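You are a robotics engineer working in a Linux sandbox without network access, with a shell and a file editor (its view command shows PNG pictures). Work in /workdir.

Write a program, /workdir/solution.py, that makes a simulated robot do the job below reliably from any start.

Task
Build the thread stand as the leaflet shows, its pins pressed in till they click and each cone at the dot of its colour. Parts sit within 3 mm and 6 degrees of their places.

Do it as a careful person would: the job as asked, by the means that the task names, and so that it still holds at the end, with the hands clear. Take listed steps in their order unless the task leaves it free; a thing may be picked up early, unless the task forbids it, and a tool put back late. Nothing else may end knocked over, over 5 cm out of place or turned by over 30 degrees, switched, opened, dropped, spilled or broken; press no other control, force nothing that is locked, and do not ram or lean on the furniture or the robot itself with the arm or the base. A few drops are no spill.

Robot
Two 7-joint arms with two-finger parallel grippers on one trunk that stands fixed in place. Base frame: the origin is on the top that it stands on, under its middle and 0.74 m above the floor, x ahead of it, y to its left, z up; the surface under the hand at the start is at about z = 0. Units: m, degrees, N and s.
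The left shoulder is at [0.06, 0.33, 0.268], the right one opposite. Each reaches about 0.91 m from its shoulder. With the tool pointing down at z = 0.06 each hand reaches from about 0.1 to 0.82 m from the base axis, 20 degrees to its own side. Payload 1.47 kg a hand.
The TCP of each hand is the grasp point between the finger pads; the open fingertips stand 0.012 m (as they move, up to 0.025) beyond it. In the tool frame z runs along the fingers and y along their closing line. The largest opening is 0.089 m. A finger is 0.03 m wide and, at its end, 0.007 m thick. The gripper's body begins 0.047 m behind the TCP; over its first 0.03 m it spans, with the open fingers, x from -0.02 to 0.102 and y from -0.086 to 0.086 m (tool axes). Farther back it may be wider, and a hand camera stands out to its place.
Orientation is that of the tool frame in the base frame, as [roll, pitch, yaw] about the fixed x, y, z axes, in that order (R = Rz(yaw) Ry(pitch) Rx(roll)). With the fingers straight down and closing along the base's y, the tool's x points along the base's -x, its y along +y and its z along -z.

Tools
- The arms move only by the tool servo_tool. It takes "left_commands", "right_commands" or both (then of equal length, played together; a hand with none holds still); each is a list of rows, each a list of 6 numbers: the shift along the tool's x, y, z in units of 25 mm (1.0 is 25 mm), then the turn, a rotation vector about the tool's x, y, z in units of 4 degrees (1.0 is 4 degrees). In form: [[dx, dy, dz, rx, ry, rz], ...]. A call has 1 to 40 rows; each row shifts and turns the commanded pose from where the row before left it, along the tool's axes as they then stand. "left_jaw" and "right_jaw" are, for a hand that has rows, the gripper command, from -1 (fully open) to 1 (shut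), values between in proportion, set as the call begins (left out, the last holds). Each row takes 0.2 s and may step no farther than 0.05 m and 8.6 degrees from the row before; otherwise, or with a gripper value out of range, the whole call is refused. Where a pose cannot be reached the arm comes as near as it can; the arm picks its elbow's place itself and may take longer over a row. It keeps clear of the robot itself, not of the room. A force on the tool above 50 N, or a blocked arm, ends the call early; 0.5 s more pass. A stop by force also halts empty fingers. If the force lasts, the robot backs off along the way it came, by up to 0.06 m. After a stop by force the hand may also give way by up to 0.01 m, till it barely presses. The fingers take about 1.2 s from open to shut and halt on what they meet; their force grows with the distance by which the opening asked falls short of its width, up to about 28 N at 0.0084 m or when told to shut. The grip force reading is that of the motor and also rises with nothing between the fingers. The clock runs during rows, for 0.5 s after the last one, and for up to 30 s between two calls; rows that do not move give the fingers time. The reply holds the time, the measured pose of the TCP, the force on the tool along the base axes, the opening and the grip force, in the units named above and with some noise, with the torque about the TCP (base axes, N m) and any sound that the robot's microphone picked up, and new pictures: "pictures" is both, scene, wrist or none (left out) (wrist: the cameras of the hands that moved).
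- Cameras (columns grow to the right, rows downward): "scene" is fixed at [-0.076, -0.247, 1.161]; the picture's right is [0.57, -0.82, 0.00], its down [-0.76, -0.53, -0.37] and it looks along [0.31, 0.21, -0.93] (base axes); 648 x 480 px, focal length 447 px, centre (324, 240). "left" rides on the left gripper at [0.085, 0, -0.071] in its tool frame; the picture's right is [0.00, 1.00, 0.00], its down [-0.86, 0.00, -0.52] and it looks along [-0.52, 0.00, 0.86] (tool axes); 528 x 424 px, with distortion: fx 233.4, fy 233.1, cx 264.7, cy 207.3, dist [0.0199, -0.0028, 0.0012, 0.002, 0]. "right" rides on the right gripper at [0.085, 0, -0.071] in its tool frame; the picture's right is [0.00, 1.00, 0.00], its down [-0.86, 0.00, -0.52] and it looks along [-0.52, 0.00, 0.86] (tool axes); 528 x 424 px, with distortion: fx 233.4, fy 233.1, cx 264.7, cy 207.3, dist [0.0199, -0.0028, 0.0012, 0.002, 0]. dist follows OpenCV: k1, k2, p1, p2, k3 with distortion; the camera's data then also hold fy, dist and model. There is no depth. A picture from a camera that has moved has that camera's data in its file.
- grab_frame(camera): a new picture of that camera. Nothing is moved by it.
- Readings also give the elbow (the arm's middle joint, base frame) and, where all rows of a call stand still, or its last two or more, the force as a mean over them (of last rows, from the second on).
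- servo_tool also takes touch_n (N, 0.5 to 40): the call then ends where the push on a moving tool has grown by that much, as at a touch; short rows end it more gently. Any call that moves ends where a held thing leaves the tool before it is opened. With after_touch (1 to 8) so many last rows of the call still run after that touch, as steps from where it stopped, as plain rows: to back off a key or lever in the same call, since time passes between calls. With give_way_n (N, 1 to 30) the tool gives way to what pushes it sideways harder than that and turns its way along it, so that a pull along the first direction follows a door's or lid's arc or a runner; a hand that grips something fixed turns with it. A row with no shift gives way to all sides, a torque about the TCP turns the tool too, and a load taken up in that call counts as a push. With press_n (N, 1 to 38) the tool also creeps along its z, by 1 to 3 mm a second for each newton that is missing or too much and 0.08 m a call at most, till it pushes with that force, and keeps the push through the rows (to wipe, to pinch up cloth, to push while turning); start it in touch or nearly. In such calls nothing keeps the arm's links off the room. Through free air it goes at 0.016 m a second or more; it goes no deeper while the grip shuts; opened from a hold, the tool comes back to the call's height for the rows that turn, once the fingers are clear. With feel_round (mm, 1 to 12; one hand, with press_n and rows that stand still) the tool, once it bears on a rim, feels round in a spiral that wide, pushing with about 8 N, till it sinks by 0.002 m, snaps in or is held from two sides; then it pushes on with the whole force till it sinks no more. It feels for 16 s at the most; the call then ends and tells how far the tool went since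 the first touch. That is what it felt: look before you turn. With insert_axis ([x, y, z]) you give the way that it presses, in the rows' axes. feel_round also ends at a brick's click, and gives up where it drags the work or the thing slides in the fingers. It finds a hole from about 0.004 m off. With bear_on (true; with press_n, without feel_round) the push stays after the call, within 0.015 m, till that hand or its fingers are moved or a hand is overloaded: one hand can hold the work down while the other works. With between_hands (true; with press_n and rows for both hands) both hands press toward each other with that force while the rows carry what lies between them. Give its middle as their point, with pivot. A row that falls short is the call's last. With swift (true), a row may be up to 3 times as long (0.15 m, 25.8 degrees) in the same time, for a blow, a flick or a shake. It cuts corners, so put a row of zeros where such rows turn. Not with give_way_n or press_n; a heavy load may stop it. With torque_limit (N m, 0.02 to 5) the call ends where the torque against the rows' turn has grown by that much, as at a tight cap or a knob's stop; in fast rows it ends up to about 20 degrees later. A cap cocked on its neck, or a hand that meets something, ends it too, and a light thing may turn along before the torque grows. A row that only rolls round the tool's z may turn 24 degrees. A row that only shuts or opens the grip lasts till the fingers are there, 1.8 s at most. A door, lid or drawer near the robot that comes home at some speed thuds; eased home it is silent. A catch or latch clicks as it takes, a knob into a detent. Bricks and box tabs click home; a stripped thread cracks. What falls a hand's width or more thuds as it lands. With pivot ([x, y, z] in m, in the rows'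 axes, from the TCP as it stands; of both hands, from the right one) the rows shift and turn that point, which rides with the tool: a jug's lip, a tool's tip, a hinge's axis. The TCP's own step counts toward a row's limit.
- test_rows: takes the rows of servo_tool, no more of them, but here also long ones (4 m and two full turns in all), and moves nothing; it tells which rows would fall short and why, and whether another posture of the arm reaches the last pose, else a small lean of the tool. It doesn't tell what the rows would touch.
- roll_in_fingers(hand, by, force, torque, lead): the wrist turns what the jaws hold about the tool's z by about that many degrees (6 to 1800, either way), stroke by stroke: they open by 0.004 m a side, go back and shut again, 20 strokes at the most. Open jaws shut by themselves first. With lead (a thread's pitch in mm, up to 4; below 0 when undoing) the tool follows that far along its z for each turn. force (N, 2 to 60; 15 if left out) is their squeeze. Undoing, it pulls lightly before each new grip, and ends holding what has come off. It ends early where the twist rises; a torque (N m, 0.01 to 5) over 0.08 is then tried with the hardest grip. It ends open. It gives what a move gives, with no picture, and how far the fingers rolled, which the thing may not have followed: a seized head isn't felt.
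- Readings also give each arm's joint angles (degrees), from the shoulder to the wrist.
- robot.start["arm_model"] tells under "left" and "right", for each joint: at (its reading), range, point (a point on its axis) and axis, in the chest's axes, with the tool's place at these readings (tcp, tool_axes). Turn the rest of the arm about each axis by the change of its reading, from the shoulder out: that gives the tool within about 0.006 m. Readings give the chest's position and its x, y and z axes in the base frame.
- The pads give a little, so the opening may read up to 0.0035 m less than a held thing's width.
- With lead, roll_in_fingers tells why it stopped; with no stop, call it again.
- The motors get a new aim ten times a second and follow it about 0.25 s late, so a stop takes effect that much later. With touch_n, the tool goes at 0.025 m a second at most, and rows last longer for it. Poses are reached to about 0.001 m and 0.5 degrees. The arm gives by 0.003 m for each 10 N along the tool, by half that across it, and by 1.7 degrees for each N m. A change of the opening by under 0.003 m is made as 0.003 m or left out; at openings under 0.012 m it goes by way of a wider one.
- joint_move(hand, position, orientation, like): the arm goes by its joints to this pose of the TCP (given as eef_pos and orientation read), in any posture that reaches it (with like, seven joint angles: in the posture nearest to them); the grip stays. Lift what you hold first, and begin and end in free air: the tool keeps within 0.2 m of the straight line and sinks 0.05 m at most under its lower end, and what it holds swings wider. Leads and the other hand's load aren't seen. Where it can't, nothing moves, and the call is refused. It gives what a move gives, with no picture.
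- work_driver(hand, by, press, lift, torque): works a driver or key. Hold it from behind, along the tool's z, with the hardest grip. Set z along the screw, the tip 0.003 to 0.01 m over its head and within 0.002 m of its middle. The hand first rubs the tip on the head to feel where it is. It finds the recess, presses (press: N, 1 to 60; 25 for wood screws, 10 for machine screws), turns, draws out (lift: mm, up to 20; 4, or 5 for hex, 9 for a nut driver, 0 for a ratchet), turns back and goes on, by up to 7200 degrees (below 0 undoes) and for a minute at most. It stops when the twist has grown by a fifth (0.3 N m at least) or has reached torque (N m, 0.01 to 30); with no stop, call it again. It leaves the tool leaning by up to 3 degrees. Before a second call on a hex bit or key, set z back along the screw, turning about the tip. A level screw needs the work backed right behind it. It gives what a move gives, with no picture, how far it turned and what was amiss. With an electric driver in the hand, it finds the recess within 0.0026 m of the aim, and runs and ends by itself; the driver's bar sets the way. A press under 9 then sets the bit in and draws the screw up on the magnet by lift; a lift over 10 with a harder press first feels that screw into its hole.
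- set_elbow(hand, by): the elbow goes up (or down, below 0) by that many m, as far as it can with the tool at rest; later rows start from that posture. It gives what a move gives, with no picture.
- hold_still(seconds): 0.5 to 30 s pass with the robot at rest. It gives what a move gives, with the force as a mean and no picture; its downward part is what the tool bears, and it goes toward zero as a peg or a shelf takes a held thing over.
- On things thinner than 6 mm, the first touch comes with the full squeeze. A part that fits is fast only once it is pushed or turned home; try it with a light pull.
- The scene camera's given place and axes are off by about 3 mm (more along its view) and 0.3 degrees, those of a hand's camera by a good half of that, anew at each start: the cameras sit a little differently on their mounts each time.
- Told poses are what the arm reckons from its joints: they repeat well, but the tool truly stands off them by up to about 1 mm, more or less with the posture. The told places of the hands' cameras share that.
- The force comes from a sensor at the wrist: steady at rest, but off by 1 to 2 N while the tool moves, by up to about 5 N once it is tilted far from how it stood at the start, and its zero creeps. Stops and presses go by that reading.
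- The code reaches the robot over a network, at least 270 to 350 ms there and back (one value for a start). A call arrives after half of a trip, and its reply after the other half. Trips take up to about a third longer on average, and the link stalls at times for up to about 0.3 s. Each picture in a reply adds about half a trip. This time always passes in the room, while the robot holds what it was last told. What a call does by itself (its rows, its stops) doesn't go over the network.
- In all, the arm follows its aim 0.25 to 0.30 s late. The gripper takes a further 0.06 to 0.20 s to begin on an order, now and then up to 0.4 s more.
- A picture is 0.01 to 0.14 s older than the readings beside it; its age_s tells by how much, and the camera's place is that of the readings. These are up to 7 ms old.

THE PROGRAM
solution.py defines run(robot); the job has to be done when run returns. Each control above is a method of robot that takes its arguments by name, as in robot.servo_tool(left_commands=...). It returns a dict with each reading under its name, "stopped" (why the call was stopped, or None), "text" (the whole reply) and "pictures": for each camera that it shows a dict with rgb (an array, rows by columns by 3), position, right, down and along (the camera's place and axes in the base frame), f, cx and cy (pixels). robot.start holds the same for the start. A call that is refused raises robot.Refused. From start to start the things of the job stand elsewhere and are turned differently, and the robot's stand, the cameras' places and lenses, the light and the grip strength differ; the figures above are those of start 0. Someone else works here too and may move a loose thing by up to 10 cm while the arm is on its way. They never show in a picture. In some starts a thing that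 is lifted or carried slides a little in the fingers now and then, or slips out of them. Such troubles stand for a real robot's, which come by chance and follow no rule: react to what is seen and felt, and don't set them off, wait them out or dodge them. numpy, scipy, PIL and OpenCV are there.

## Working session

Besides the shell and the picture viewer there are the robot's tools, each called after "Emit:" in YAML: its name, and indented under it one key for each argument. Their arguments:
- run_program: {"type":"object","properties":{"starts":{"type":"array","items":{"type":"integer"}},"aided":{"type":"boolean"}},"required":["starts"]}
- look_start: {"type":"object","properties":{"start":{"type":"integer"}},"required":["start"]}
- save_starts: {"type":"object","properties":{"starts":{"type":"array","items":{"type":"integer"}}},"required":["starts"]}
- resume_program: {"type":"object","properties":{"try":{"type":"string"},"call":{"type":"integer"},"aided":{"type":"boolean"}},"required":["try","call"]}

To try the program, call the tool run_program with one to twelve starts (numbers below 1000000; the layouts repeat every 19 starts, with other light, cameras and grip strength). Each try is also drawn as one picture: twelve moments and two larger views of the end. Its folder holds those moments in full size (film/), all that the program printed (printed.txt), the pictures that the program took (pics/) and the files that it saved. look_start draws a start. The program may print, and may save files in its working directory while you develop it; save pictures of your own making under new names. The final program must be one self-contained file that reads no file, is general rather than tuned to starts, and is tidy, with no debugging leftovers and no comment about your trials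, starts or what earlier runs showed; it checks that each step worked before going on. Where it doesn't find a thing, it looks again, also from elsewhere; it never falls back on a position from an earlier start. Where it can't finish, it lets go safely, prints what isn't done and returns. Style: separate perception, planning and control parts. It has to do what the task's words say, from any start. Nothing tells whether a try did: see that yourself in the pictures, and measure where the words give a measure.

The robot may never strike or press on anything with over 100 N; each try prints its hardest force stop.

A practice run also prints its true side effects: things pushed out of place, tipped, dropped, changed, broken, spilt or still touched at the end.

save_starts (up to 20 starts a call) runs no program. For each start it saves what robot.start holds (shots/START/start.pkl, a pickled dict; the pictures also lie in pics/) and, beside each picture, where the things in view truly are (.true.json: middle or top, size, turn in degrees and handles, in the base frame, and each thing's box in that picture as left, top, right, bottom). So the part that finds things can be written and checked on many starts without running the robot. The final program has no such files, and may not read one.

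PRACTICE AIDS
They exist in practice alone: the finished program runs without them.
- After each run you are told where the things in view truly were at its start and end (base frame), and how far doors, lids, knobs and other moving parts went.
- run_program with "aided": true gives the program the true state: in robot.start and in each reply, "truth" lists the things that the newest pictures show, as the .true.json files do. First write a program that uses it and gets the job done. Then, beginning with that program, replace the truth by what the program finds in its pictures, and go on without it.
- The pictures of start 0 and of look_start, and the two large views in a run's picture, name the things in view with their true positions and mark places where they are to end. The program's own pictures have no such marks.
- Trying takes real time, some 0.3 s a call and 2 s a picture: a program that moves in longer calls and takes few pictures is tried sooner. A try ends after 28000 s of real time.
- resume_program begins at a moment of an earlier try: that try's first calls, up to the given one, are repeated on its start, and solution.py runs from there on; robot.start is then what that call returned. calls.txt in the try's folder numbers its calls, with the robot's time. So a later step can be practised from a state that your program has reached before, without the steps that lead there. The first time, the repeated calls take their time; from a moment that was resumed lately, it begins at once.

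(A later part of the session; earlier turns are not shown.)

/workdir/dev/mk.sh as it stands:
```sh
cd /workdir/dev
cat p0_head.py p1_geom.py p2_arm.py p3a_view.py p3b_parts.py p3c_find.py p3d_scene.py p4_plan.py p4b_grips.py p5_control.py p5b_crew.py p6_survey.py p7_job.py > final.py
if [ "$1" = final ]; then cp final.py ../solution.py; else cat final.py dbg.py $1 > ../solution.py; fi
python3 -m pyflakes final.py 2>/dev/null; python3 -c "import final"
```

Emit:
run_program:
  starts: [39,40,43,45,52,54]
  aided: true

```text
start 39: the program ran to its end; ended at 249 s after 114 calls; force stops 0; side effects: cs pin2 is still touched; picture: runs/016_start39/film.png
truly, at the start (base frame, m): thread stand base middle [0.302, -0.102, 0.024], turned -17.0 degrees; felt pad middle [0.245, 0.27, 0.013], turned -90.0 degrees; cone holder middle [0.42, 0.315, 0.029], turned -90.0 degrees; blue overlocking cone middle [0.2, -0.485, 0.064], turned -161.0 degrees; felt pad middle [0.245, 0.16, 0.013], turned -90.0 degrees; cone holder middle [0.42, 0.248, 0.029], turned -90.0 degrees; green overlocking cone middle [0.345, -0.503, 0.064], turned 37.0 degrees; felt pad middle [0.333, 0.27, 0.013], turned -90.0 degrees; cone holder middle [0.471, 0.413, 0.02], turned -160.0 degrees; red overlocking cone middle [0.23, -0.368, 0.064], turned -47.0 degrees; felt pad middle [0.333, 0.16, 0.013], turned -90.0 degrees; cone holder middle [0.42, 0.114, 0.029], turned -90.0 degrees; yellow overlocking cone middle [0.387, -0.391, 0.064], turned 0.0 degrees; guide mast middle [0.481, -0.434, 0.109], turned -88.0 degrees; thread guide middle [0.338, -0.588, 0.022], turned 174.0 degrees; spool pin middle [0.5, 0.315, 0.057], turned -90.0 degrees
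truly, at the end (base frame, m): thread stand base middle [0.302, -0.102, 0.024], turned -17.0 degrees; felt pad middle [0.245, 0.27, 0.013], turned -90.0 degrees; cone holder middle [0.42, 0.315, 0.029], turned -90.0 degrees; blue overlocking cone middle [0.2, -0.485, 0.064], turned -161.0 degrees; felt pad middle [0.245, 0.16, 0.013], turned -90.0 degrees; cone holder middle [0.42, 0.248, 0.029], turned -90.0 degrees; green overlocking cone middle [0.345, -0.503, 0.064], turned 37.0 degrees; felt pad middle [0.333, 0.27, 0.013], turned -90.0 degrees; red overlocking cone middle [0.23, -0.368, 0.064], turned -47.0 degrees; felt pad middle [0.333, 0.16, 0.013], turned -90.0 degrees; yellow overlocking cone middle [0.387, -0.391, 0.064], turned 0.0 degrees; guide mast middle [0.481, -0.434, 0.109], turned -88.0 degrees; thread guide middle [0.338, -0.588, 0.022], turned 174.0 degrees; spool pin middle [0.5, 0.315, 0.057], turned -90.0 degrees; spool pin middle [0.5, 0.248, 0.057], turned -90.0 degrees; spool pin middle [0.176, -0.055, 0.195], turned -8.0 degrees
  File "solution.py", line 2406, in g
  File "solution.py", line 2196, in put_down
<run_path>.Stuck: there is no place to put the spool pin down
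 cpu 12

start 40: the program ran to its end; ended at 360 s after 170 calls; force stops 0; side effects: cs pin0 is still touched; picture: runs/016_start40/film.png
truly, at the start (base frame, m): thread stand base middle [0.282, -0.069, 0.024], turned 139.0 degrees; felt pad middle [0.245, 0.32, 0.013], turned -90.0 degrees; cone holder middle [0.42, 0.365, 0.029], turned -90.0 degrees; blue overlocking cone middle [0.205, -0.422, 0.064], turned 26.0 degrees; felt pad middle [0.245, 0.21, 0.013], turned -90.0 degrees; cone holder middle [0.494, 0.461, 0.02], turned -133.0 degrees; green overlocking cone middle [0.329, -0.419, 0.064], turned -59.0 degrees; felt pad middle [0.333, 0.32, 0.013], turned -90.0 degrees; cone holder middle [0.42, 0.231, 0.029], turned -90.0 degrees; red overlocking cone middle [0.256, -0.314, 0.064], turned -89.0 degrees; felt pad middle [0.333, 0.21, 0.013], turned -90.0 degrees; cone holder middle [0.42, 0.164, 0.029], turned -90.0 degrees; yellow overlocking cone middle [0.389, -0.329, 0.064], turned -136.0 degrees; guide mast middle [0.482, -0.38, 0.109], turned -89.0 degrees; thread guide middle [0.301, -0.59, 0.013], turned 9.0 degrees; spool pin middle [0.5, 0.365, 0.057], turned -90.0 degrees
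truly, at the end (base frame, m): thread stand base middle [0.282, -0.069, 0.024], turned 139.0 degrees; cone holder middle [0.42, 0.365, 0.029], turned -90.0 degrees; blue overlocking cone middle [0.205, -0.422, 0.064], turned 26.0 degrees; cone holder middle [0.494, 0.461, 0.02], turned -133.0 degrees; green overlocking cone middle [0.329, -0.419, 0.064], turned -59.0 degrees; cone holder middle [0.42, 0.231, 0.029], turned -90.0 degrees; red overlocking cone middle [0.256, -0.314, 0.064], turned -89.0 degrees; felt pad middle [0.333, 0.21, 0.013], turned -90.0 degrees; cone holder middle [0.42, 0.164, 0.029], turned -90.0 degrees; yellow overlocking cone middle [0.389, -0.329, 0.064], turned -136.0 degrees; guide mast middle [0.482, -0.38, 0.109], turned -89.0 degrees; thread guide middle [0.301, -0.59, 0.013], turned 9.0 degrees; spool pin middle [0.236, -0.039, 0.194], turned 110.0 degrees; spool pin middle [0.238, -0.039, 0.066], turned -93.0 degrees; spool pin middle [0.321, -0.11, 0.066], turned -150.0 degrees; spool pin middle [0.381, -0.162, 0.066], turned -102.0 degrees
  File "solution.py", line 2406, in g
  File "solution.py", line 2196, in put_down
<run_path>.Stuck: there is no place to put the spool pin down
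 cpu 16

start 43: the program ran to its end; ended at 229 s after 102 calls; force stops 0; side effects: cs pin2 is still touched; picture: runs/016_start43/film.png
truly, at the start (base frame, m): thread stand base middle [0.273, -0.044, 0.024], turned 15.0 degrees; felt pad middle [0.245, 0.32, 0.013], turned -90.0 degrees; cone holder middle [0.42, 0.365, 0.029], turned -90.0 degrees; blue overlocking cone middle [0.266, -0.428, 0.064], turned 119.0 degrees; felt pad middle [0.245, 0.21, 0.013], turned -90.0 degrees; cone holder middle [0.451, 0.505, 0.02], turned 170.0 degrees; green overlocking cone middle [0.356, -0.443, 0.064], turned -107.0 degrees; felt pad middle [0.333, 0.32, 0.013], turned -90.0 degrees; cone holder middle [0.42, 0.231, 0.029], turned -90.0 degrees; red overlocking cone middle [0.228, -0.186, 0.022], turned 0.0 degrees; felt pad middle [0.333, 0.21, 0.013], turned -90.0 degrees; cone holder middle [0.42, 0.164, 0.029], turned -90.0 degrees; yellow overlocking cone middle [0.386, -0.301, 0.064], turned -9.0 degrees; guide mast middle [0.49, -0.385, 0.109], turned -90.0 degrees; thread guide middle [0.365, -0.506, 0.023], turned 0.0 degrees; spool pin middle [0.5, 0.365, 0.057], turned -90.0 degrees
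truly, at the end (base frame, m): thread stand base middle [0.273, -0.044, 0.024], turned 15.0 degrees; felt pad middle [0.245, 0.32, 0.013], turned -90.0 degrees; blue overlocking cone middle [0.266, -0.428, 0.064], turned 119.0 degrees; felt pad middle [0.244, 0.21, 0.013], turned -90.0 degrees; cone holder middle [0.451, 0.505, 0.02], turned 170.0 degrees; green overlocking cone middle [0.356, -0.443, 0.064], turned -107.0 degrees; red overlocking cone middle [0.228, -0.186, 0.022], turned 0.0 degrees; yellow overlocking cone middle [0.386, -0.301, 0.064], turned -9.0 degrees; guide mast middle [0.49, -0.385, 0.109], turned -90.0 degrees; thread guide middle [0.365, -0.506, 0.023], turned 0.0 degrees; spool pin middle [0.5, 0.298, 0.057], turned -90.0 degrees; spool pin middle [0.142, -0.072, 0.194], turned 85.0 degrees; spool pin middle [0.141, -0.074, 0.066], turned -144.0 degrees
  File "solution.py", line 2406, in g
  File "solution.py", line 2196, in put_down
<run_path>.Stuck: there is no place to put the spool pin down
 cpu 11

start 45: the program ran to its end; ended at 225 s after 105 calls; force stops 0; side effects: cs pin2 is still touched; picture: runs/016_start45/film.png
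truly, at the start (base frame, m): thread stand base middle [0.246, 0.03, 0.024], turned -157.0 degrees; felt pad middle [0.245, 0.37, 0.013], turned -90.0 degrees; cone holder middle [0.497, 0.489, 0.02], turned 92.0 degrees; blue overlocking cone middle [0.226, -0.355, 0.064], turned -154.0 degrees; felt pad middle [0.245, 0.26, 0.013], turned -90.0 degrees; cone holder middle [0.42, 0.348, 0.029], turned -90.0 degrees; green overlocking cone middle [0.375, -0.365, 0.064], turned -90.0 degrees; felt pad middle [0.333, 0.37, 0.013], turned -90.0 degrees; cone holder middle [0.42, 0.281, 0.029], turned -90.0 degrees; red overlocking cone middle [0.265, -0.265, 0.064], turned -90.0 degrees; felt pad middle [0.333, 0.26, 0.013], turned -90.0 degrees; cone holder middle [0.42, 0.214, 0.029], turned -90.0 degrees; yellow overlocking cone middle [0.354, -0.267, 0.064], turned 132.0 degrees; guide mast middle [0.49, -0.335, 0.109], turned -90.0 degrees; thread guide middle [0.365, -0.456, 0.023], turned 0.0 degrees; spool pin middle [0.5, 0.415, 0.057], turned -90.0 degrees
truly, at the end (base frame, m): thread stand base middle [0.246, 0.03, 0.024], turned -157.0 degrees; felt pad middle [0.244, 0.371, 0.013], turned -90.0 degrees; cone holder middle [0.497, 0.489, 0.02], turned 92.0 degrees; felt pad middle [0.243, 0.261, 0.013], turned -90.0 degrees; cone holder middle [0.419, 0.348, 0.029], turned -90.0 degrees; felt pad middle [0.332, 0.37, 0.013], turned -90.0 degrees; cone holder middle [0.419, 0.281, 0.029], turned -90.0 degrees; red overlocking cone middle [0.265, -0.265, 0.064], turned -90.0 degrees; felt pad middle [0.331, 0.26, 0.013], turned -90.0 degrees; cone holder middle [0.418, 0.214, 0.029], turned -90.0 degrees; yellow overlocking cone middle [0.354,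 -0.267, 0.064], turned 132.0 degrees; guide mast middle [0.49, -0.335, 0.109], turned -90.0 degrees; thread guide middle [0.365, -0.456, 0.023], turned 0.0 degrees; spool pin middle [0.499, 0.415, 0.057], turned -90.0 degrees; spool pin middle [0.499, 0.348, 0.057], turned -90.0 degrees; spool pin middle [0.374, 0.077, 0.195], turned 33.0 degrees
  File "solution.py", line 2406, in g
  File "solution.py", line 2196, in put_down
<run_path>.Stuck: there is no place to put the spool pin down
 cpu 11

start 52: the program ran to its end; ended at 2390 s after 1264 calls; force stops 1, the hardest at 52 N; side effects: none; picture: runs/016_start52/film.png
truly, at the start (base frame, m): thread stand base middle [0.252, -0.008, 0.024], turned 133.0 degrees; felt pad middle [0.245, 0.37, 0.013], turned -90.0 degrees; cone holder middle [0.484, 0.498, 0.02], turned 126.0 degrees; blue overlocking cone middle [0.237, -0.389, 0.064], turned 17.0 degrees; felt pad middle [0.245, 0.26, 0.013], turned -90.0 degrees; cone holder middle [0.42, 0.348, 0.029], turned -90.0 degrees; green overlocking cone middle [0.335, -0.375, 0.064], turned 46.0 degrees; felt pad middle [0.333, 0.37, 0.013], turned -90.0 degrees; cone holder middle [0.42, 0.281, 0.029], turned -90.0 degrees; red overlocking cone middle [0.252, -0.259, 0.064], turned -87.0 degrees; felt pad middle [0.333, 0.26, 0.013], turned -90.0 degrees; cone holder middle [0.42, 0.214, 0.029], turned -90.0 degrees; yellow overlocking cone middle [0.346, -0.277, 0.064], turned 74.0 degrees; guide mast middle [0.481, -0.315, 0.109], turned -87.0 degrees; thread guide middle [0.266, -0.468, 0.022], turned 12.0 degrees; spool pin middle [0.5, 0.415, 0.057], turned -90.0 degrees
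truly, at the end (base frame, m): thread stand base middle [0.251, -0.011, 0.024], turned 134.0 degrees; felt pad middle [0.252, 0.362, 0.013], turned -89.0 degrees; cone holder middle [0.484, 0.498, 0.02], turned 126.0 degrees; blue overlocking cone middle [0.237, -0.389, 0.064], turned 17.0 degrees; felt pad middle [0.285, -0.054, 0.021], turned -171.0 degrees; cone holder middle [0.428, 0.344, 0.029], turned -89.0 degrees; green overlocking cone middle [0.284, -0.053, 0.08], turned 72.0 degrees; felt pad middle [0.34, 0.364, 0.013], turned -89.0 degrees; cone holder middle [0.429, 0.277, 0.029], turned -89.0 degrees; red overlocking cone middle [0.252, -0.259, 0.064], turned -87.0 degrees; felt pad middle [0.342, 0.254, 0.013], turned -89.0 degrees; yellow overlocking cone middle [0.346, -0.277, 0.064], turned 74.0 degrees; guide mast middle [0.246, -0.015, 0.117], turned -46.0 degrees; thread guide middle [0.246, -0.015, 0.214], turned 134.0 degrees; spool pin middle [0.508, 0.345, 0.057], turned -89.0 degrees; spool pin middle [0.509, 0.278, 0.057], turned -89.0 degrees
guide: neither hand can get at a guide
guide: neither hand can get at a guide
guide: neither hand can get at a guide
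FAILED guide 5 attempts at the guide have failed cpu 119

start 54: the program ran to its end; ended at 351 s after 179 calls; force stops 0; side effects: cs pin0 is still touched; picture: runs/016_start54/film.png
truly, at the start (base frame, m): thread stand base middle [0.26, -0.172, 0.024], turned 85.0 degrees; felt pad middle [0.245, 0.22, 0.013], turned -90.0 degrees; cone holder middle [0.47, 0.386, 0.02], turned 67.0 degrees; blue overlocking cone middle [0.231, -0.529, 0.064], turned 43.0 degrees; felt pad middle [0.245, 0.11, 0.013], turned -90.0 degrees; cone holder middle [0.42, 0.198, 0.029], turned -90.0 degrees; green overlocking cone middle [0.347, -0.536, 0.064], turned 89.0 degrees; felt pad middle [0.333, 0.22, 0.013], turned -90.0 degrees; cone holder middle [0.42, 0.131, 0.029], turned -90.0 degrees; red overlocking cone middle [0.23, -0.419, 0.064], turned -79.0 degrees; felt pad middle [0.333, 0.11, 0.013], turned -90.0 degrees; cone holder middle [0.42, 0.064, 0.029], turned -90.0 degrees; yellow overlocking cone middle [0.339, -0.403, 0.064], turned 25.0 degrees; guide mast middle [0.49, -0.485, 0.109], turned -90.0 degrees; thread guide middle [0.365, -0.606, 0.023], turned 0.0 degrees; spool pin middle [0.5, 0.265, 0.057], turned -90.0 degrees
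truly, at the end (base frame, m): thread stand base middle [0.26, -0.172, 0.024], turned 85.0 degrees; cone holder middle [0.47, 0.386, 0.02], turned 67.0 degrees; blue overlocking cone middle [0.231, -0.529, 0.064], turned 43.0 degrees; felt pad middle [0.243, 0.111, 0.013], turned -90.0 degrees; cone holder middle [0.419, 0.199, 0.029], turned -90.0 degrees; green overlocking cone middle [0.347, -0.536, 0.064], turned 89.0 degrees; cone holder middle [0.418, 0.132, 0.029], turned -90.0 degrees; red overlocking cone middle [0.23, -0.419, 0.064], turned -79.0 degrees; felt pad middle [0.331, 0.111, 0.013], turned -90.0 degrees; cone holder middle [0.418, 0.065, 0.029], turned -90.0 degrees; yellow overlocking cone middle [0.339, -0.403, 0.064], turned 25.0 degrees; guide mast middle [0.49, -0.485, 0.109], turned -90.0 degrees; thread guide middle [0.365, -0.606, 0.023], turned 0.0 degrees; spool pin middle [0.245, -0.305, 0.196], turned 95.0 degrees; spool pin middle [0.499, 0.198, 0.057], turned -90.0 degrees; spool pin middle [0.498, 0.131, 0.057], turned -90.0 degrees
  File "solution.py", line 2406, in g
  File "solution.py", line 2196, in put_down
<run_path>.Stuck: there is no place to put the spool pin down
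 cpu 18
```

```bash
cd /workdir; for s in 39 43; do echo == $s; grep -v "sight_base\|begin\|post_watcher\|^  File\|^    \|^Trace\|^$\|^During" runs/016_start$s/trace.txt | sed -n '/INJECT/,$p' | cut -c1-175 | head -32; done
```

```text
== 39
   . INJECT #44 spool pin [175.6 -55.5 208.3]
spool pin 1: the spool pin has slipped out of the left hand
   . #51 spot spool pin/in [499.3 182.2  57.5] s1.00/0; spool pin/in [499.5 249.2  57.5] s1.00/0; spool pin/in [499.7 316.2  57.5] s1.00/0; spool pin/ly [362.4  77.1   4.8] s0
   . truth #51 []
   . #56 spot spool pin/in [499.3 182.2  57.5] s1.00/0; spool pin/in [499.5 249.2  57.5] s1.00/0; spool pin/in [499.7 316.2  57.5] s1.00/0; spool pin/ly [284.8  76.3  11.4] s0
   . truth #56 []
   . #62 spot spool pin/in [499.3 182.2  57.5] s1.00/0; spool pin/in [499.5 249.2  57.5] s1.00/0; spool pin/in [499.7 316.2  57.5] s1.00/0
   . truth #62 []
   . #66 spot spool pin/in [499.3 182.2  57.5] s1.00/0; spool pin/in [499.5 249.2  57.5] s1.00/0; spool pin/in [499.7 316.2  57.5] s1.00/0; spool pin/ly [406.2 -66.1  19.8] s0
   . truth #66 []
   . #71 spot spool pin/in [499.3 182.2  57.5] s1.00/0; spool pin/in [499.5 249.2  57.5] s1.00/0; spool pin/in [499.7 316.2  57.5] s1.00/0
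   . truth #71 []
   . #81 spot spool pin/in [499.3 182.2  57.5] s1.00/0; spool pin/in [499.5 249.2  57.5] s1.00/0; spool pin/in [499.7 316.2  57.5] s1.00/0
   . truth #81 []
   . #85 spot spool pin/in [499.3 182.2  57.5] s1.00/0; spool pin/in [499.5 249.2  57.5] s1.00/0; spool pin/in [499.7 316.2  57.5] s1.00/0; spool pin/ly [202.7 296.8  13.5] s0
   . truth #85 []
   . #87 spot spool pin/in [499.3 182.2  57.5] s1.00/0; spool pin/in [499.5 249.2  57.5] s1.00/0; spool pin/in [499.7 316.2  57.5] s1.00/0
   . truth #87 []
   . #94 sight spool pin/in [500.2 182.6  57.4] s0.70/51 d [ 0.9  0.4 -0.1]
   . #95 sight spool pin/in [500.4 182.6  57.3] s0.64/102 d [ 0.1  0.  -0.1]
   . #96 feel_to 5N left -0.4 z 0.0724 F[0.3, -0.4, -0.3] w0.0273
   . #96 take spool pin/in [500.6 182.8  58.2] s0.69/47 d [0.3 0.2 0.9]
   . #97 close_on left w0.0089 g28.2 lean 0 hold (0, 0, 0.052)
spool pin 1: the left hand did not get where it should (stopped in row 3 (left hand): the force on the tool changed by as much as was asked; the commanded pose now lies on the
   . #102 feel_to 30N left 0.3 z 0.2092 F[0.2, -0.7, -0.7] w0.0089
spool pin 1: the left hand did not get where it should (stopped in row 3 (left hand): the force on the tool changed by as much as was asked; the commanded pose now lies on the
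   . #106 feel_to 30N left -0.3 z 0.2098 F[0.0, -0.4, -0.6] w0.0089 click
spool pin 1: the left hand did not get where it should (stopped in row 3 (left hand): the force on the tool changed by as much as was asked; the commanded pose now lies on the
   . #110 feel_to 30N left -0.1 z 0.2096 F[0.0, -0.5, -0.6] w0.0089 click
spool pin 1: the left hand did not get where it should (stopped in row 4 (left hand): the force on the tool changed by as much as was asked; the commanded pose now lies on the
   . #114 feel_to 30N left -1.0 z 0.2105 F[0.0, -0.2, -0.6] w0.0089 click
FAILED spool pin 1 5 attempts at the spool pin 1 have failed
== 43
   . INJECT #45 spool pin [139.8 -72.1 208.4]
spool pin 1: the spool pin has slipped out of the left hand
   . #53 spot spool pin/in [499.4 231.5  57.5] s1.00/0; spool pin/in [499.7 298.5  57.5] s1.00/0; spool pin/in [500.  365.5  57.5] s1.00/0; spool pin/ly [289.2 127.4  13.5] s0
   . truth #53 []
   . #57 spot spool pin/in [499.4 231.5  57.5] s1.00/0; spool pin/in [499.7 298.5  57.5] s1.00/0; spool pin/in [500.  365.5  57.5] s1.00/0; spool pin/ly [ 312.3 -264.8   13.4]
   . truth #57 []
   . #63 spot spool pin/in [499.4 231.5  57.5] s1.00/0; spool pin/in [499.7 298.5  57.5] s1.00/0; spool pin/in [500.  365.5  57.5] s1.00/0; spool pin/ly [269.9  21.4  21.5] s0
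   . truth #63 []
   . #68 spot spool pin/in [499.4 231.5  57.5] s1.00/0; spool pin/in [499.7 298.5  57.5] s1.00/0; spool pin/in [500.  365.5  57.5] s1.00/0
   . truth #68 []
   . #74 spot spool pin/in [499.4 231.5  57.5] s1.00/0; spool pin/in [499.7 298.5  57.5] s1.00/0; spool pin/in [500.  365.5  57.5] s1.00/0; spool pin/ly [364.7  46.7  20.2] s0
   . truth #74 []
   . #78 spot spool pin/in [499.4 231.5  57.5] s1.00/0; spool pin/in [499.7 298.5  57.5] s1.00/0; spool pin/in [500.  365.5  57.5] s1.00/0
   . truth #78 []
   . #80 sight spool pin/in [500.2 231.7  57.6] s0.54/51 d [0.8 0.2 0.1]
   . #81 sight spool pin/in [500.5 231.5  57.6] s0.52/102 d [ 0.3 -0.3 -0.1]
   . #82 feel_to 5N left -0.4 z 0.0727 F[0.1, 0.2, 0.1] w0.0271
   . #82 take spool pin/in [501.1 232.   57.3] s0.47/48 d [ 0.6  0.5 -0.3]
   . #83 close_on left w0.0089 g27.7 lean 0 hold (0, 0, 0.052)
spool pin 1: the left hand did not get where it should (stopped in row 3 (left hand): the force on the tool changed by as much as was asked; the commanded pose now lies on the
   . #89 feel_to 30N left -0.7 z 0.2105 F[0.2, 0.2, -0.8] w0.0089
spool pin 1: the left hand did not get where it should (stopped in row 3 (left hand): the force on the tool changed by as much as was asked; the commanded pose now lies on the
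   . #94 feel_to 30N left -0.2 z 0.2100 F[0.0, 0.1, -0.7] w0.0089
spool pin 1: the left hand did not get where it should (stopped in row 3 (left hand): the force on the tool changed by as much as was asked; the commanded pose now lies on the
   . #98 feel_to 30N left 0.3 z 0.2095 F[-0.2, -0.1, -0.7] w0.0089 click
spool pin 1: the left hand did not get where it should (stopped in row 3 (left hand): the force on the tool changed by as much as was asked; the commanded pose now lies on the
   . #102 feel_to 30N left 0.3 z 0.2095 F[0.0, -0.2, -0.7] w0.0089 click
FAILED spool pin 1 5 attempts at the spool pin 1 have failed
<run_path>.Stuck: 5 attempts at the spool pin 1 have failed
<run_path>.Stuck: there is no place to put the spool pin down
```

```bash
cd /workdir; cat > dev/tr.sh <<'E'
grep -v "sight_base\|begin \|post_watcher\|^  File\|^    \|^Trace\|^$\|^During\|truth #[0-9]* \[\]\| spot \|REFUSED\|<run_path>" /workdir/runs/$1/trace.txt | sed 's/^   \. //; s/spool //g; s/ (stopped in.*//; s/overlocking //' | cut -c1-${2:-130}
E
for s in 40 45 54; do echo == $s; sh dev/tr.sh 016_start$s | sed -n '/INJECT/,$p' | grep -v "feel_to\|sight \|take " | uniq -c | cut -c6- | head -16; done; echo == 52;  sh dev/tr.sh 016_start52 | sed -n '/INJECT/,$p' | grep -v "feel_to\|sight \|take \|refit_held\|close_on" | sed 's/truth #[0-9]*/truth/' | uniq -c | cut -c6- | head -70
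```

```text
== 40
 1 INJECT #46 pin [498.7 162.4 214.6]
 1 pin 1: the pin has slipped out of the left hand
 1 #53 close_on left w0.0088 g23.3 lean 0 hold (0, 0, 0.052)
 1 #66 refit_held pin d[-1.  -0.2  0.7] r[ 0.1 -0.1  0. ] foot[ 1.1 -0.1 -0.7] s0.82/118 TRUE[0.5 0.6 1.1] t0
 1 #73 sight_built pin 2v d[-1.5 -0.3 -1.4] tilt 0.9 s0.65/102
 1 pin 1: done
 1 #80 close_on left w0.0088 g24.2 lean 0 hold (0, 0, 0.052)
 1 #92 refit_held pin d[-0.8 -0.3  0.3] r[ 0.4 -0.2  0. ] foot[ 0.9 -0.8 -0.3] s0.73/125 TRUE[0.8 0.  0.4] t0
 1 #99 sight_built pin 2v d[-2.4 -0.7 -1.6] tilt 1.0 s0.56/105 TRUE[1.7 0.  0.5] t1
 1 pin 2: done
 1 #104 close_on left w0.0088 g23.9 lean 0 hold (0, 0, 0.052)
 1 INJECT #107 pin [237.3 -37.9 209. ]
 1 pin 3: the pin has slipped out of the left hand
 1 #153 close_on left w0.0088 g24.3 lean 0 hold (0, 0, 0.052)
 4 pin 3: the left hand did not get where it should
 1 FAILED pin 3 5 attempts at the pin 3 have failed
== 45
 1 INJECT #43 pin [371.6  76.9 208.7]
 1 pin 1: the pin has slipped out of the left hand
 1 #88 close_on left w0.0088 g28.2 lean 0 hold (0, 0, 0.052)
 4 pin 1: the left hand did not get where it should
 1 FAILED pin 1 5 attempts at the pin 1 have failed
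== 54
 1 INJECT #46 pin [ 241.  -305.5  208.6]
 1 pin 1: the pin has slipped out of the left hand
 2 pin 1: a pin is not where it was
 1 #168 close_on left w0.0086 g27.8 lean 0 hold (0, 0, 0.052)
 2 pin 1: the left hand did not get where it should
 1 FAILED pin 1 5 attempts at the pin 1 have failed
== 52
 1 INJECT #154 pin [511.5 414.3 214.8]
 1 pin 1: the pin has slipped out of the left hand
 1 FAILED pin 1 5 attempts at the pin 1 have failed
 1 #181 sight_built pin 2v d[ 2.1  1.8 -1.4] tilt 2.5 s0.85/102 TRUE[-1.9 -0.1  0.5] t2
 1 pin 2: done
 5 pin 3: no pin is to be seen
 1 FAILED pin 3 5 attempts at the pin 3 have failed
 5 pin 4: no pin is to be seen
 1 FAILED pin 4 5 attempts at the pin 4 have failed
 1 INJECT #1098 felt pad [254.6 253.3 174.3]
 1 felt pad 2: the felt pad has slipped out of the left hand
 1 truth [([0.252, 0.362, 0.013], -89.0, 0), ([0.254, 0.253, 0.013], -90.0, 0), ([0.34, 0.364, 0.013], -89.0, 0), ([0.342, 0.25
 1 felt pad 2: the felt pad has slipped out of the left hand
 1 truth [([0.252, 0.362, 0.013], -89.0, 0), ([0.255, 0.254, 0.013], -105.0, 0), ([0.34, 0.364, 0.013], -89.0, 0), ([0.342, 0.2
 1 #1144 sight_built felt pad 2v d[-0.7  0.6  0.6] tilt 1.2 s0.85/81 TRUE[-0.5 -1.6  0. ] t0
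 1 felt pad 2: done
 1 #1163 sight_built cone holder 2v d[1.9 0.  5.5] tilt 1.2 s0.54/100 TRUE[-0.5 -0.8  0. ] t1
 1 cone holder 2: done
 1 INJECT #1171 cone [ 334.  -373.7  243.3]
 1 cone 2: the cone has slipped out of the right hand
 1 truth [([0.237, -0.389, 0.064], 17.0, 0), ([0.335, -0.374, 0.064], 39.0, 0), ([0.252, -0.259, 0.064], -87.0, 0), ([0.346, -0
 1 #1207 sight_built cone 2v d[ 3.3 -0.7  1.8] tilt 1.9 s0.87/164 TRUE[ 0.5  0.7 -0. ] t0
 1 cone 2: done
 1 INJECT #1215 mast [ 479.4 -314.8  317.1]
 1 mast: the mast has slipped out of the right hand
 1 #1241 sight_built mast 2v d[-1.2 -2.4 -1.7] tilt 0.7 s0.88/80 TRUE[ 0.7 -1.3  0. ] t0
 1 mast: done
 1 INJECT #1251 guide [244.8  -7.9 292.3]
 1 guide: the guide has slipped out of the right hand
 1 truth [([0.24, -0.012, 0.214], 136.0, 3)]
 1 truth [([0.246, -0.01, 0.214], 134.0, 3)]
 4 guide: neither hand can get at a guide
 1 FAILED guide 5 attempts at the guide have failed
```

```bash
cd /workdir; ls; ls dev; wc -l dev/p*.py
```

```text
dev
pics
runs
shots
solution.py
start0
view
all.sh
cam.py
chk.py
dbg.py
ed.py
evh.py
fake.py
final.py
final015.py
grab.py
heldset.py
hull.py
kin0.py
lay.py
mk.sh
mont.py
old3
p0_head.py
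p1_geom.py
p2_arm.py
p3a_view.py
p3b_parts.py
p3c_find.py
p3d_scene.py
p4_plan.py
p4b_grips.py
p5_control.py
p5b_crew.py
p6_survey.py
p7_job.py
py
rect.py
rp.py
stress.py
t1.py
t2.py
tr.sh
trace.py
vt.py
why.py
x1.py
x2.py
x2all.py
xlib.py
xlib2.py
xlib3.py
     5 dev/p0_head.py
   144 dev/p1_geom.py
   197 dev/p2_arm.py
   312 dev/p3a_view.py
   162 dev/p3b_parts.py
   155 dev/p3c_find.py
   200 dev/p3d_scene.py
   236 dev/p4_plan.py
   242 dev/p4b_grips.py
   143 dev/p5_control.py
   149 dev/p5b_crew.py
   108 dev/p6_survey.py
   324 dev/p7_job.py
  2377 total
```

```bash
cd /workdir/dev; cat p7_job.py
```

```text
# =====================================================================================
# The job: taking parts and changing the grip on them
# =====================================================================================

TOUCH = 5  # N


class Handler:
    """Gets a part into a hand, in a grip with which it can be built in."""

    def __init__(self, crew, survey):
        self.crew, self.survey, self.scene = crew, survey, crew.scene

    def fetch(self, step):
        """Returns the arm that holds a part for the step."""
        for _ in range(6):
            arm = next((arm for arm in self.crew.arms if arm.held), None)
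            if arm is None:
                self.pick_up(step)
            elif arm.grip.is_final:
                return arm
            elif not self.hand_over(arm):
                self.put_down(arm)
        raise Stuck(f"no grip on the {step.kind.name} serves")

    def pick_up(self, step):
        scene, crew = self.scene, self.crew
        station = scene.base @ step.pose().p
        self.survey.look_for_lost()
        self.survey.hunt(step.kind, station, lambda: scene.at_hand(step.kind, step.hue))
        things = scene.at_hand(step.kind, step.hue)
        if not things:
            raise Stuck(f"no {step.kind.name} is to be seen")
        for thing in sorted(things, key=lambda thing: norm(thing.middle - station) + (thing.rest == "lying")):
            plans = []
            for final in (True, False):
                strokes = [pick_stroke(thing, grip, grip_cost(thing, grip))
                           for grip in grips_on(thing, scene.level_at(thing.middle)) if grip.is_final == final]
                for arm in crew.nearest_first(thing.middle):
                    plans += [(stroke, arm) for stroke in [crew.plan(arm, strokes, [thing])] if stroke]
                    if any(stroke.cost < 4 for stroke, _ in plans):
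                        break
                if any(stroke.cost < 8 for stroke, _ in plans):
                    break
            if plans:
                stroke, arm = min(plans, key=lambda plan: plan[0].cost)
                crew.begin(arm, stroke, [thing])
                return self.take(arm, thing, stroke.grip)
        raise Stuck(f"neither hand can get at a {step.kind.name}")

    def sight(self, views, thing):
        """Fits a loose part to close views; raises if it, or anything else in view, is not where it was."""
        for gone in self.scene.check(views[-1], thing):
            self.survey.note_gone(gone)
        shift = 0.001 if thing.rest == "in its slot" else 0.004
        seen = refit(views, thing, shift, screens=self.scene.solids(thing))
        if seen.support >= DOUBTFUL:
            thing.pose = seen.pose
            self.scene.settle(thing)
        elif seen.seen >= 0.2 * len(thing.kind.outline):
            self.survey.note_gone(thing)
        if self.survey.lost:
            raise Stuck(f"a {self.survey.lost[0][0].name} is not where it was")

    def take(self, arm, thing, grip):
        """From the beginning of a picking stroke: closes in on the part by sight, grips it, and lifts it."""
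        crew = self.crew
        views = [crew.look(arm, opening=grip.opening)]
        self.sight(views, thing)
        at = thing.pose @ grip.pose
        views.append(crew.look(arm, at.shifted(-0.055 * at.axis), step=0.02))
        self.sight(views, thing)
        _, at, lifted = pick_stroke(thing, grip).poses
        try:
            if arm.feel_to(at, TOUCH, wait=1, pictures="wrist") > 0.003:
                raise Stuck(f"the fingers met something on their way to the {thing.kind.name}")
            seen = refit([crew.view(arm)], thing, 0.002, screens=self.scene.solids(thing))
            if seen.support < 0.25 and seen.seen >= 12 or norm(seen.middle - thing.middle) > 0.005:
                raise Stuck(f"the {thing.kind.name} is not between the fingers")
            self.close_on(arm, thing, grip)
        except Stuck:
            arm.servo(arm.aim, opening=grip.opening, wait=1)
            arm.feel_to(arm.aim.shifted(-0.06 * arm.aim.axis), 20)
            raise
        self.scene.loose.remove(thing)
        arm.move(lifted, step=0.02)

    def close_on(self, arm, thing, grip):
        if not arm.close(thing.kind, grip.hold.width):
            raise Stuck(f"the fingers did not close on the {thing.kind.name}")
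        off = (thing.pose @ grip.pose).inv() @ arm.pose.p
        arm.held, arm.grip = thing, replace(grip, pose=grip.pose @ Pose(off * vec(1, 0, 1)))

    def hand_over(self, giver):
        """Passes the held part to the other hand; False if there is no way to do so."""
        crew, taker = self.crew, self.crew.other(giver)
        plans = []
        for give, take in itertools.islice(meeting_strokes(giver.hand, giver.held.kind, giver.grip), 54):
            give = crew.plan(giver, [replace(give, tool=giver.hull())], least=0.02)
            if give:
                load = replace(giver.held, pose=give.work @ giver.grip.pose.inv())
                beside = arm_spheres(giver.hand, give.postures[1], hand_spheres(giver.opening))
                take = crew.plan(taker, [take], [load], beside)
                plans += [(give, take)] if take else []
            if len(plans) > 5:
                break
        if not plans:
            return False
        give, take = min(plans, key=lambda plan: plan[0].cost + plan[1].cost)
        crew.begin(giver, give)
        crew.begin(taker, take)
        self.take_from(giver, taker, take.grip)
        giver.release()
        giver.move(giver.aim.shifted(-0.08 * giver.aim.axis), step=0.015)
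        return True

    def take_from(self, giver, taker, grip):
        crew = self.crew
        views = [crew.look(giver), crew.look(taker, opening=grip.opening)]
        thing = refit_held(views, giver.load, giver.grip_frame)
        thing = thing if thing.support >= DOUBTFUL else giver.load
        at = thing.pose @ grip.pose
        try:
            taker.move(at.shifted(-0.09 * at.axis))
            if taker.feel_to(at, TOUCH) > 0.003:
                raise Stuck(f"the fingers met something on their way to the {thing.kind.name}")
            self.close_on(taker, thing, grip)
        except Stuck:
            taker.servo(taker.aim, opening=grip.opening, wait=1)
            taker.move(at.shifted(-0.11 * at.axis), step=0.015)
            raise

    def lay_aside(self, arm):
        if arm.held:
            self.put_down(arm)

    def put_down(self, arm):
        """Lays the held part in an open place."""
        crew, kind = self.crew, arm.held.kind
        spots = self.scene.open_spots(kind, SHOULDER[arm.hand] * vec(0, 0.7, 0) + 0.34 * EX)
        stroke = crew.plan(arm, resting_strokes(spots, kind, arm.grip), least=0.001)
        if stroke is None:
            raise Stuck(f"there is no place to put the {kind.name} down")
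        crew.begin(arm, stroke)
        arm.move(stroke.work.raised(0.025), step=0.015)
        arm.feel_to(stroke.work.raised(-0.005), 3, 0.003)
        thing = arm.load
        thing.rest = max(kind.rests, key=lambda name: rest_match(kind, name, thing.pose))
        arm.release()
        self.scene.settle(thing)
        self.scene.loose.append(thing)
        for pose in retreat_from(arm.aim):
            arm.move(pose, step=0.015)


# =====================================================================================
# The job: building
# =====================================================================================

ATTEMPTS = 10
HOVERS = (0.04, 0.027, 0.014)  # heights over its place at which a held part is sighted
PIN_PUSHES = (14, 26, 38)  # N, one after the other until the pin clicks
PECKS = [vec(0, 0, 0)] + [rot_z(k * 2.4) @ EX * 0.0011 * np.sqrt(k + 1) for k in range(1, 9)]


class Builder:
    """Carries out the steps one by one, and tries a step anew where it fails."""

    def __init__(self, robot):
        self.scene = Scene()
        self.crew = Crew(robot, self.scene)
        self.survey = Survey(self.crew)
        self.handler = Handler(self.crew, self.survey)

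    def carry_out(self, step):
        self.crew.tried = []
        for attempt in range(ATTEMPTS):
            try:
                self.build_in(self.handler.fetch(step), step, step.is_tight or attempt > 0)
                print(f"{step}: done")
                return
            except Stuck as trouble:
                print(f"{step}: {trouble}")
                self.recover(trouble)
        raise Stuck(f"{ATTEMPTS} attempts at the {step} have failed")

    def recover(self, trouble):
        for _ in range(3):
            try:
                if isinstance(trouble, Slipped):
                    self.note_slip(trouble.arm)
                return self.crew.rise()
            except Stuck as further:
                trouble = further

    def note_slip(self, arm):
        """A part that slips right over its slot may be back in it; any other has to be looked for."""
        thing, point = arm.held, arm.load.middle
        arm.release()
        if thing.rest == "in its slot" and norm((point - thing.middle)[:2]) < 0.01:
            self.scene.loose.append(thing)
        else:
            self.survey.lost.append((thing.kind, point))

    def sight_base(self, views, screens):
        """The base's pose as close views show it; raises if it has to be found anew."""
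        seen = self.scene.sight_base(views, screens)
        if seen.seen < 30:
            return self.scene.base
        if seen.support < DOUBTFUL:
            self.survey.lost.append((BASE, self.scene.base.p))
            raise Stuck("the base is not where it was")
        self.scene.move_fixture(BASE, seen.pose)
        return seen.pose

    def build_in(self, arm, step, watched):
        crew, scene = self.crew, self.scene
        self.survey.look_for_lost()
        near = scene.at_station(step.x)
        stroke = crew.plan(arm, building_strokes(scene.base, step, arm.grip), near)
        if stroke is None:
            self.handler.put_down(arm)
            raise Stuck(f"the {arm.hand} hand cannot get to the place")
        seat = scene.base.inv() @ stroke.work @ arm.grip.pose.inv()
        crew.begin(arm, stroke, near)
        base = self.sight_base([crew.look(arm)], arm.load.solids)
        arm.move((base @ seat @ arm.grip.pose).raised(step.depth + HOVERS[0]), step=0.015, touch_n=TOUCH)
        watcher = watched and crew.post_watcher(arm, base @ vec(step.x, 0, step.mouth), stroke, scene.solids(*near))
        at, offset = self.align(arm, watcher, step, seat)
        if step.kind is PIN:
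            self.press_in(arm, step, at)
        else:
            self.slip_on(arm, step, at, offset)
        thing = replace(arm.held, pose=seat.raised(-step.drop), rest="standing")
        arm.release()
        self.verify(thing, [crew.look(arm, pose, step=0.015) for pose in retreat_from(arm.aim)])

    def align(self, arm, watcher, step, seat):
        """Sights the held part against changing backgrounds as it comes down, and brings it over its place.

        Returns the tool's pose with the part at its seat, and how far the mast's top stands aside of that."""
        crew, scene = self.crew, self.scene
        sightings = []
        for hover in HOVERS:
            target = (scene.base @ seat @ arm.grip.pose).raised(step.depth + hover)
            views = [crew.look(arm, target, step=0.01, touch_n=TOUCH)]
            base = self.sight_base(views, arm.load.solids)
            if watcher:
                view = crew.look(watcher)
                views += [view] if scene.anchor(view, base, arm.load.solids) else []
            sightings += [(view, arm.pose) for view in views]
        arm.correct_grip(refit_held([view.moved(arm.pose @ then.inv()) for view, then in sightings],
                                    arm.load, arm.grip_frame))
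        if not arm.grip.is_final:
            raise Stuck("it has slid too far in the fingers")
        offset = vec(0, 0, 0)
        if step.kind is GUIDE:
            offset = scene.sight_top([view for view, _ in sightings], scene.at_station(0)[0], base, [])
        at = base @ seat @ arm.grip.pose
        arm.move(at.raised(step.depth + HOVERS[-1]).shifted(offset), step=0.01)
        return at, offset

    def slip_on(self, arm, step, at, offset):
        """Lowers the held part into its place, trying places close by where it does not drop in."""
        for peck in PECKS:
            mouth = at.raised(step.depth).shifted(offset + peck)
            arm.move(mouth.raised(0.007))
            if arm.feel_to(mouth.raised(-0.008), TOUCH, 0.002) < 0.002:
                break
            arm.move(arm.aim.raised(0.006))
        else:
            raise Stuck("it does not go in")
        below = at.shifted(peck / 2).raised(-0.002)
        if arm.feel_to(below, TOUCH) > 0.005 and arm.feel_to(below, 12) > 0.009:
            raise Stuck("it does not go all the way down")

    def press_in(self, arm, step, at):
        """Feels the pin into its hole and pushes until it clicks, if need be with the palm."""
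        arm.heard_click = False
        arm.move(at.raised(step.depth + 0.004))
        left = arm.feel_to(at.raised(-0.002), TOUCH, 0.003) - 0.002
        if not arm.heard_click and not 0 < left < step.depth + 0.003:
            raise Stuck("the pin has missed its hole")
        if left > step.depth - 0.0055 and not arm.feel_round(4, 10):
            raise Stuck("the pin does not go in")
        lowest = at.raised(0.061 - at.p[2] if arm.grip.lean < 10 else -0.012)
        for force in PIN_PUSHES:
            if not arm.heard_click and norm((arm.pose.p - at.p)[:2]) < 0.005:
                arm.feel_to(arm.aim.raised(lowest.p[2] - arm.aim.p[2]), force, 0.003)
        if not arm.heard_click:
            raise Stuck("the pin does not click")

    def verify(self, thing, views):
        """Notes a part as built in, unless the views show its place empty."""
        seen = self.scene.sight_built(views, thing)
        if thing.kind is not PIN and seen.seen >= 30 and seen.support < 0.22:
            self.survey.lost.append((thing.kind, thing.placed(self.scene.base).middle))
            raise Stuck("it has not stayed in its place")
        self.scene.built.append(thing)

    def stand_back(self):
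        """Lays down whatever is still held and takes both hands away from the work."""
        for arm in self.crew.arms:
            for action in (self.handler.lay_aside, self.crew.withdraw):
                try:
                    action(arm)
                except Stuck as trouble:
                    print(f"standing back: {trouble}")
                    self.recover(trouble)


def run(robot):
    builder = Builder(robot)
    steps = None
    try:
        builder.survey.take_stock()
        steps = building_steps(builder.scene.dot_hues)
        while steps:
            builder.carry_out(steps[0])
            steps.pop(0)
        print("The thread stand is built.")
    except Stuck as trouble:
        print(f"Giving up: {trouble}. Not done: {', '.join(map(str, steps)) if steps else 'all steps'}.")
    builder.stand_back()
```

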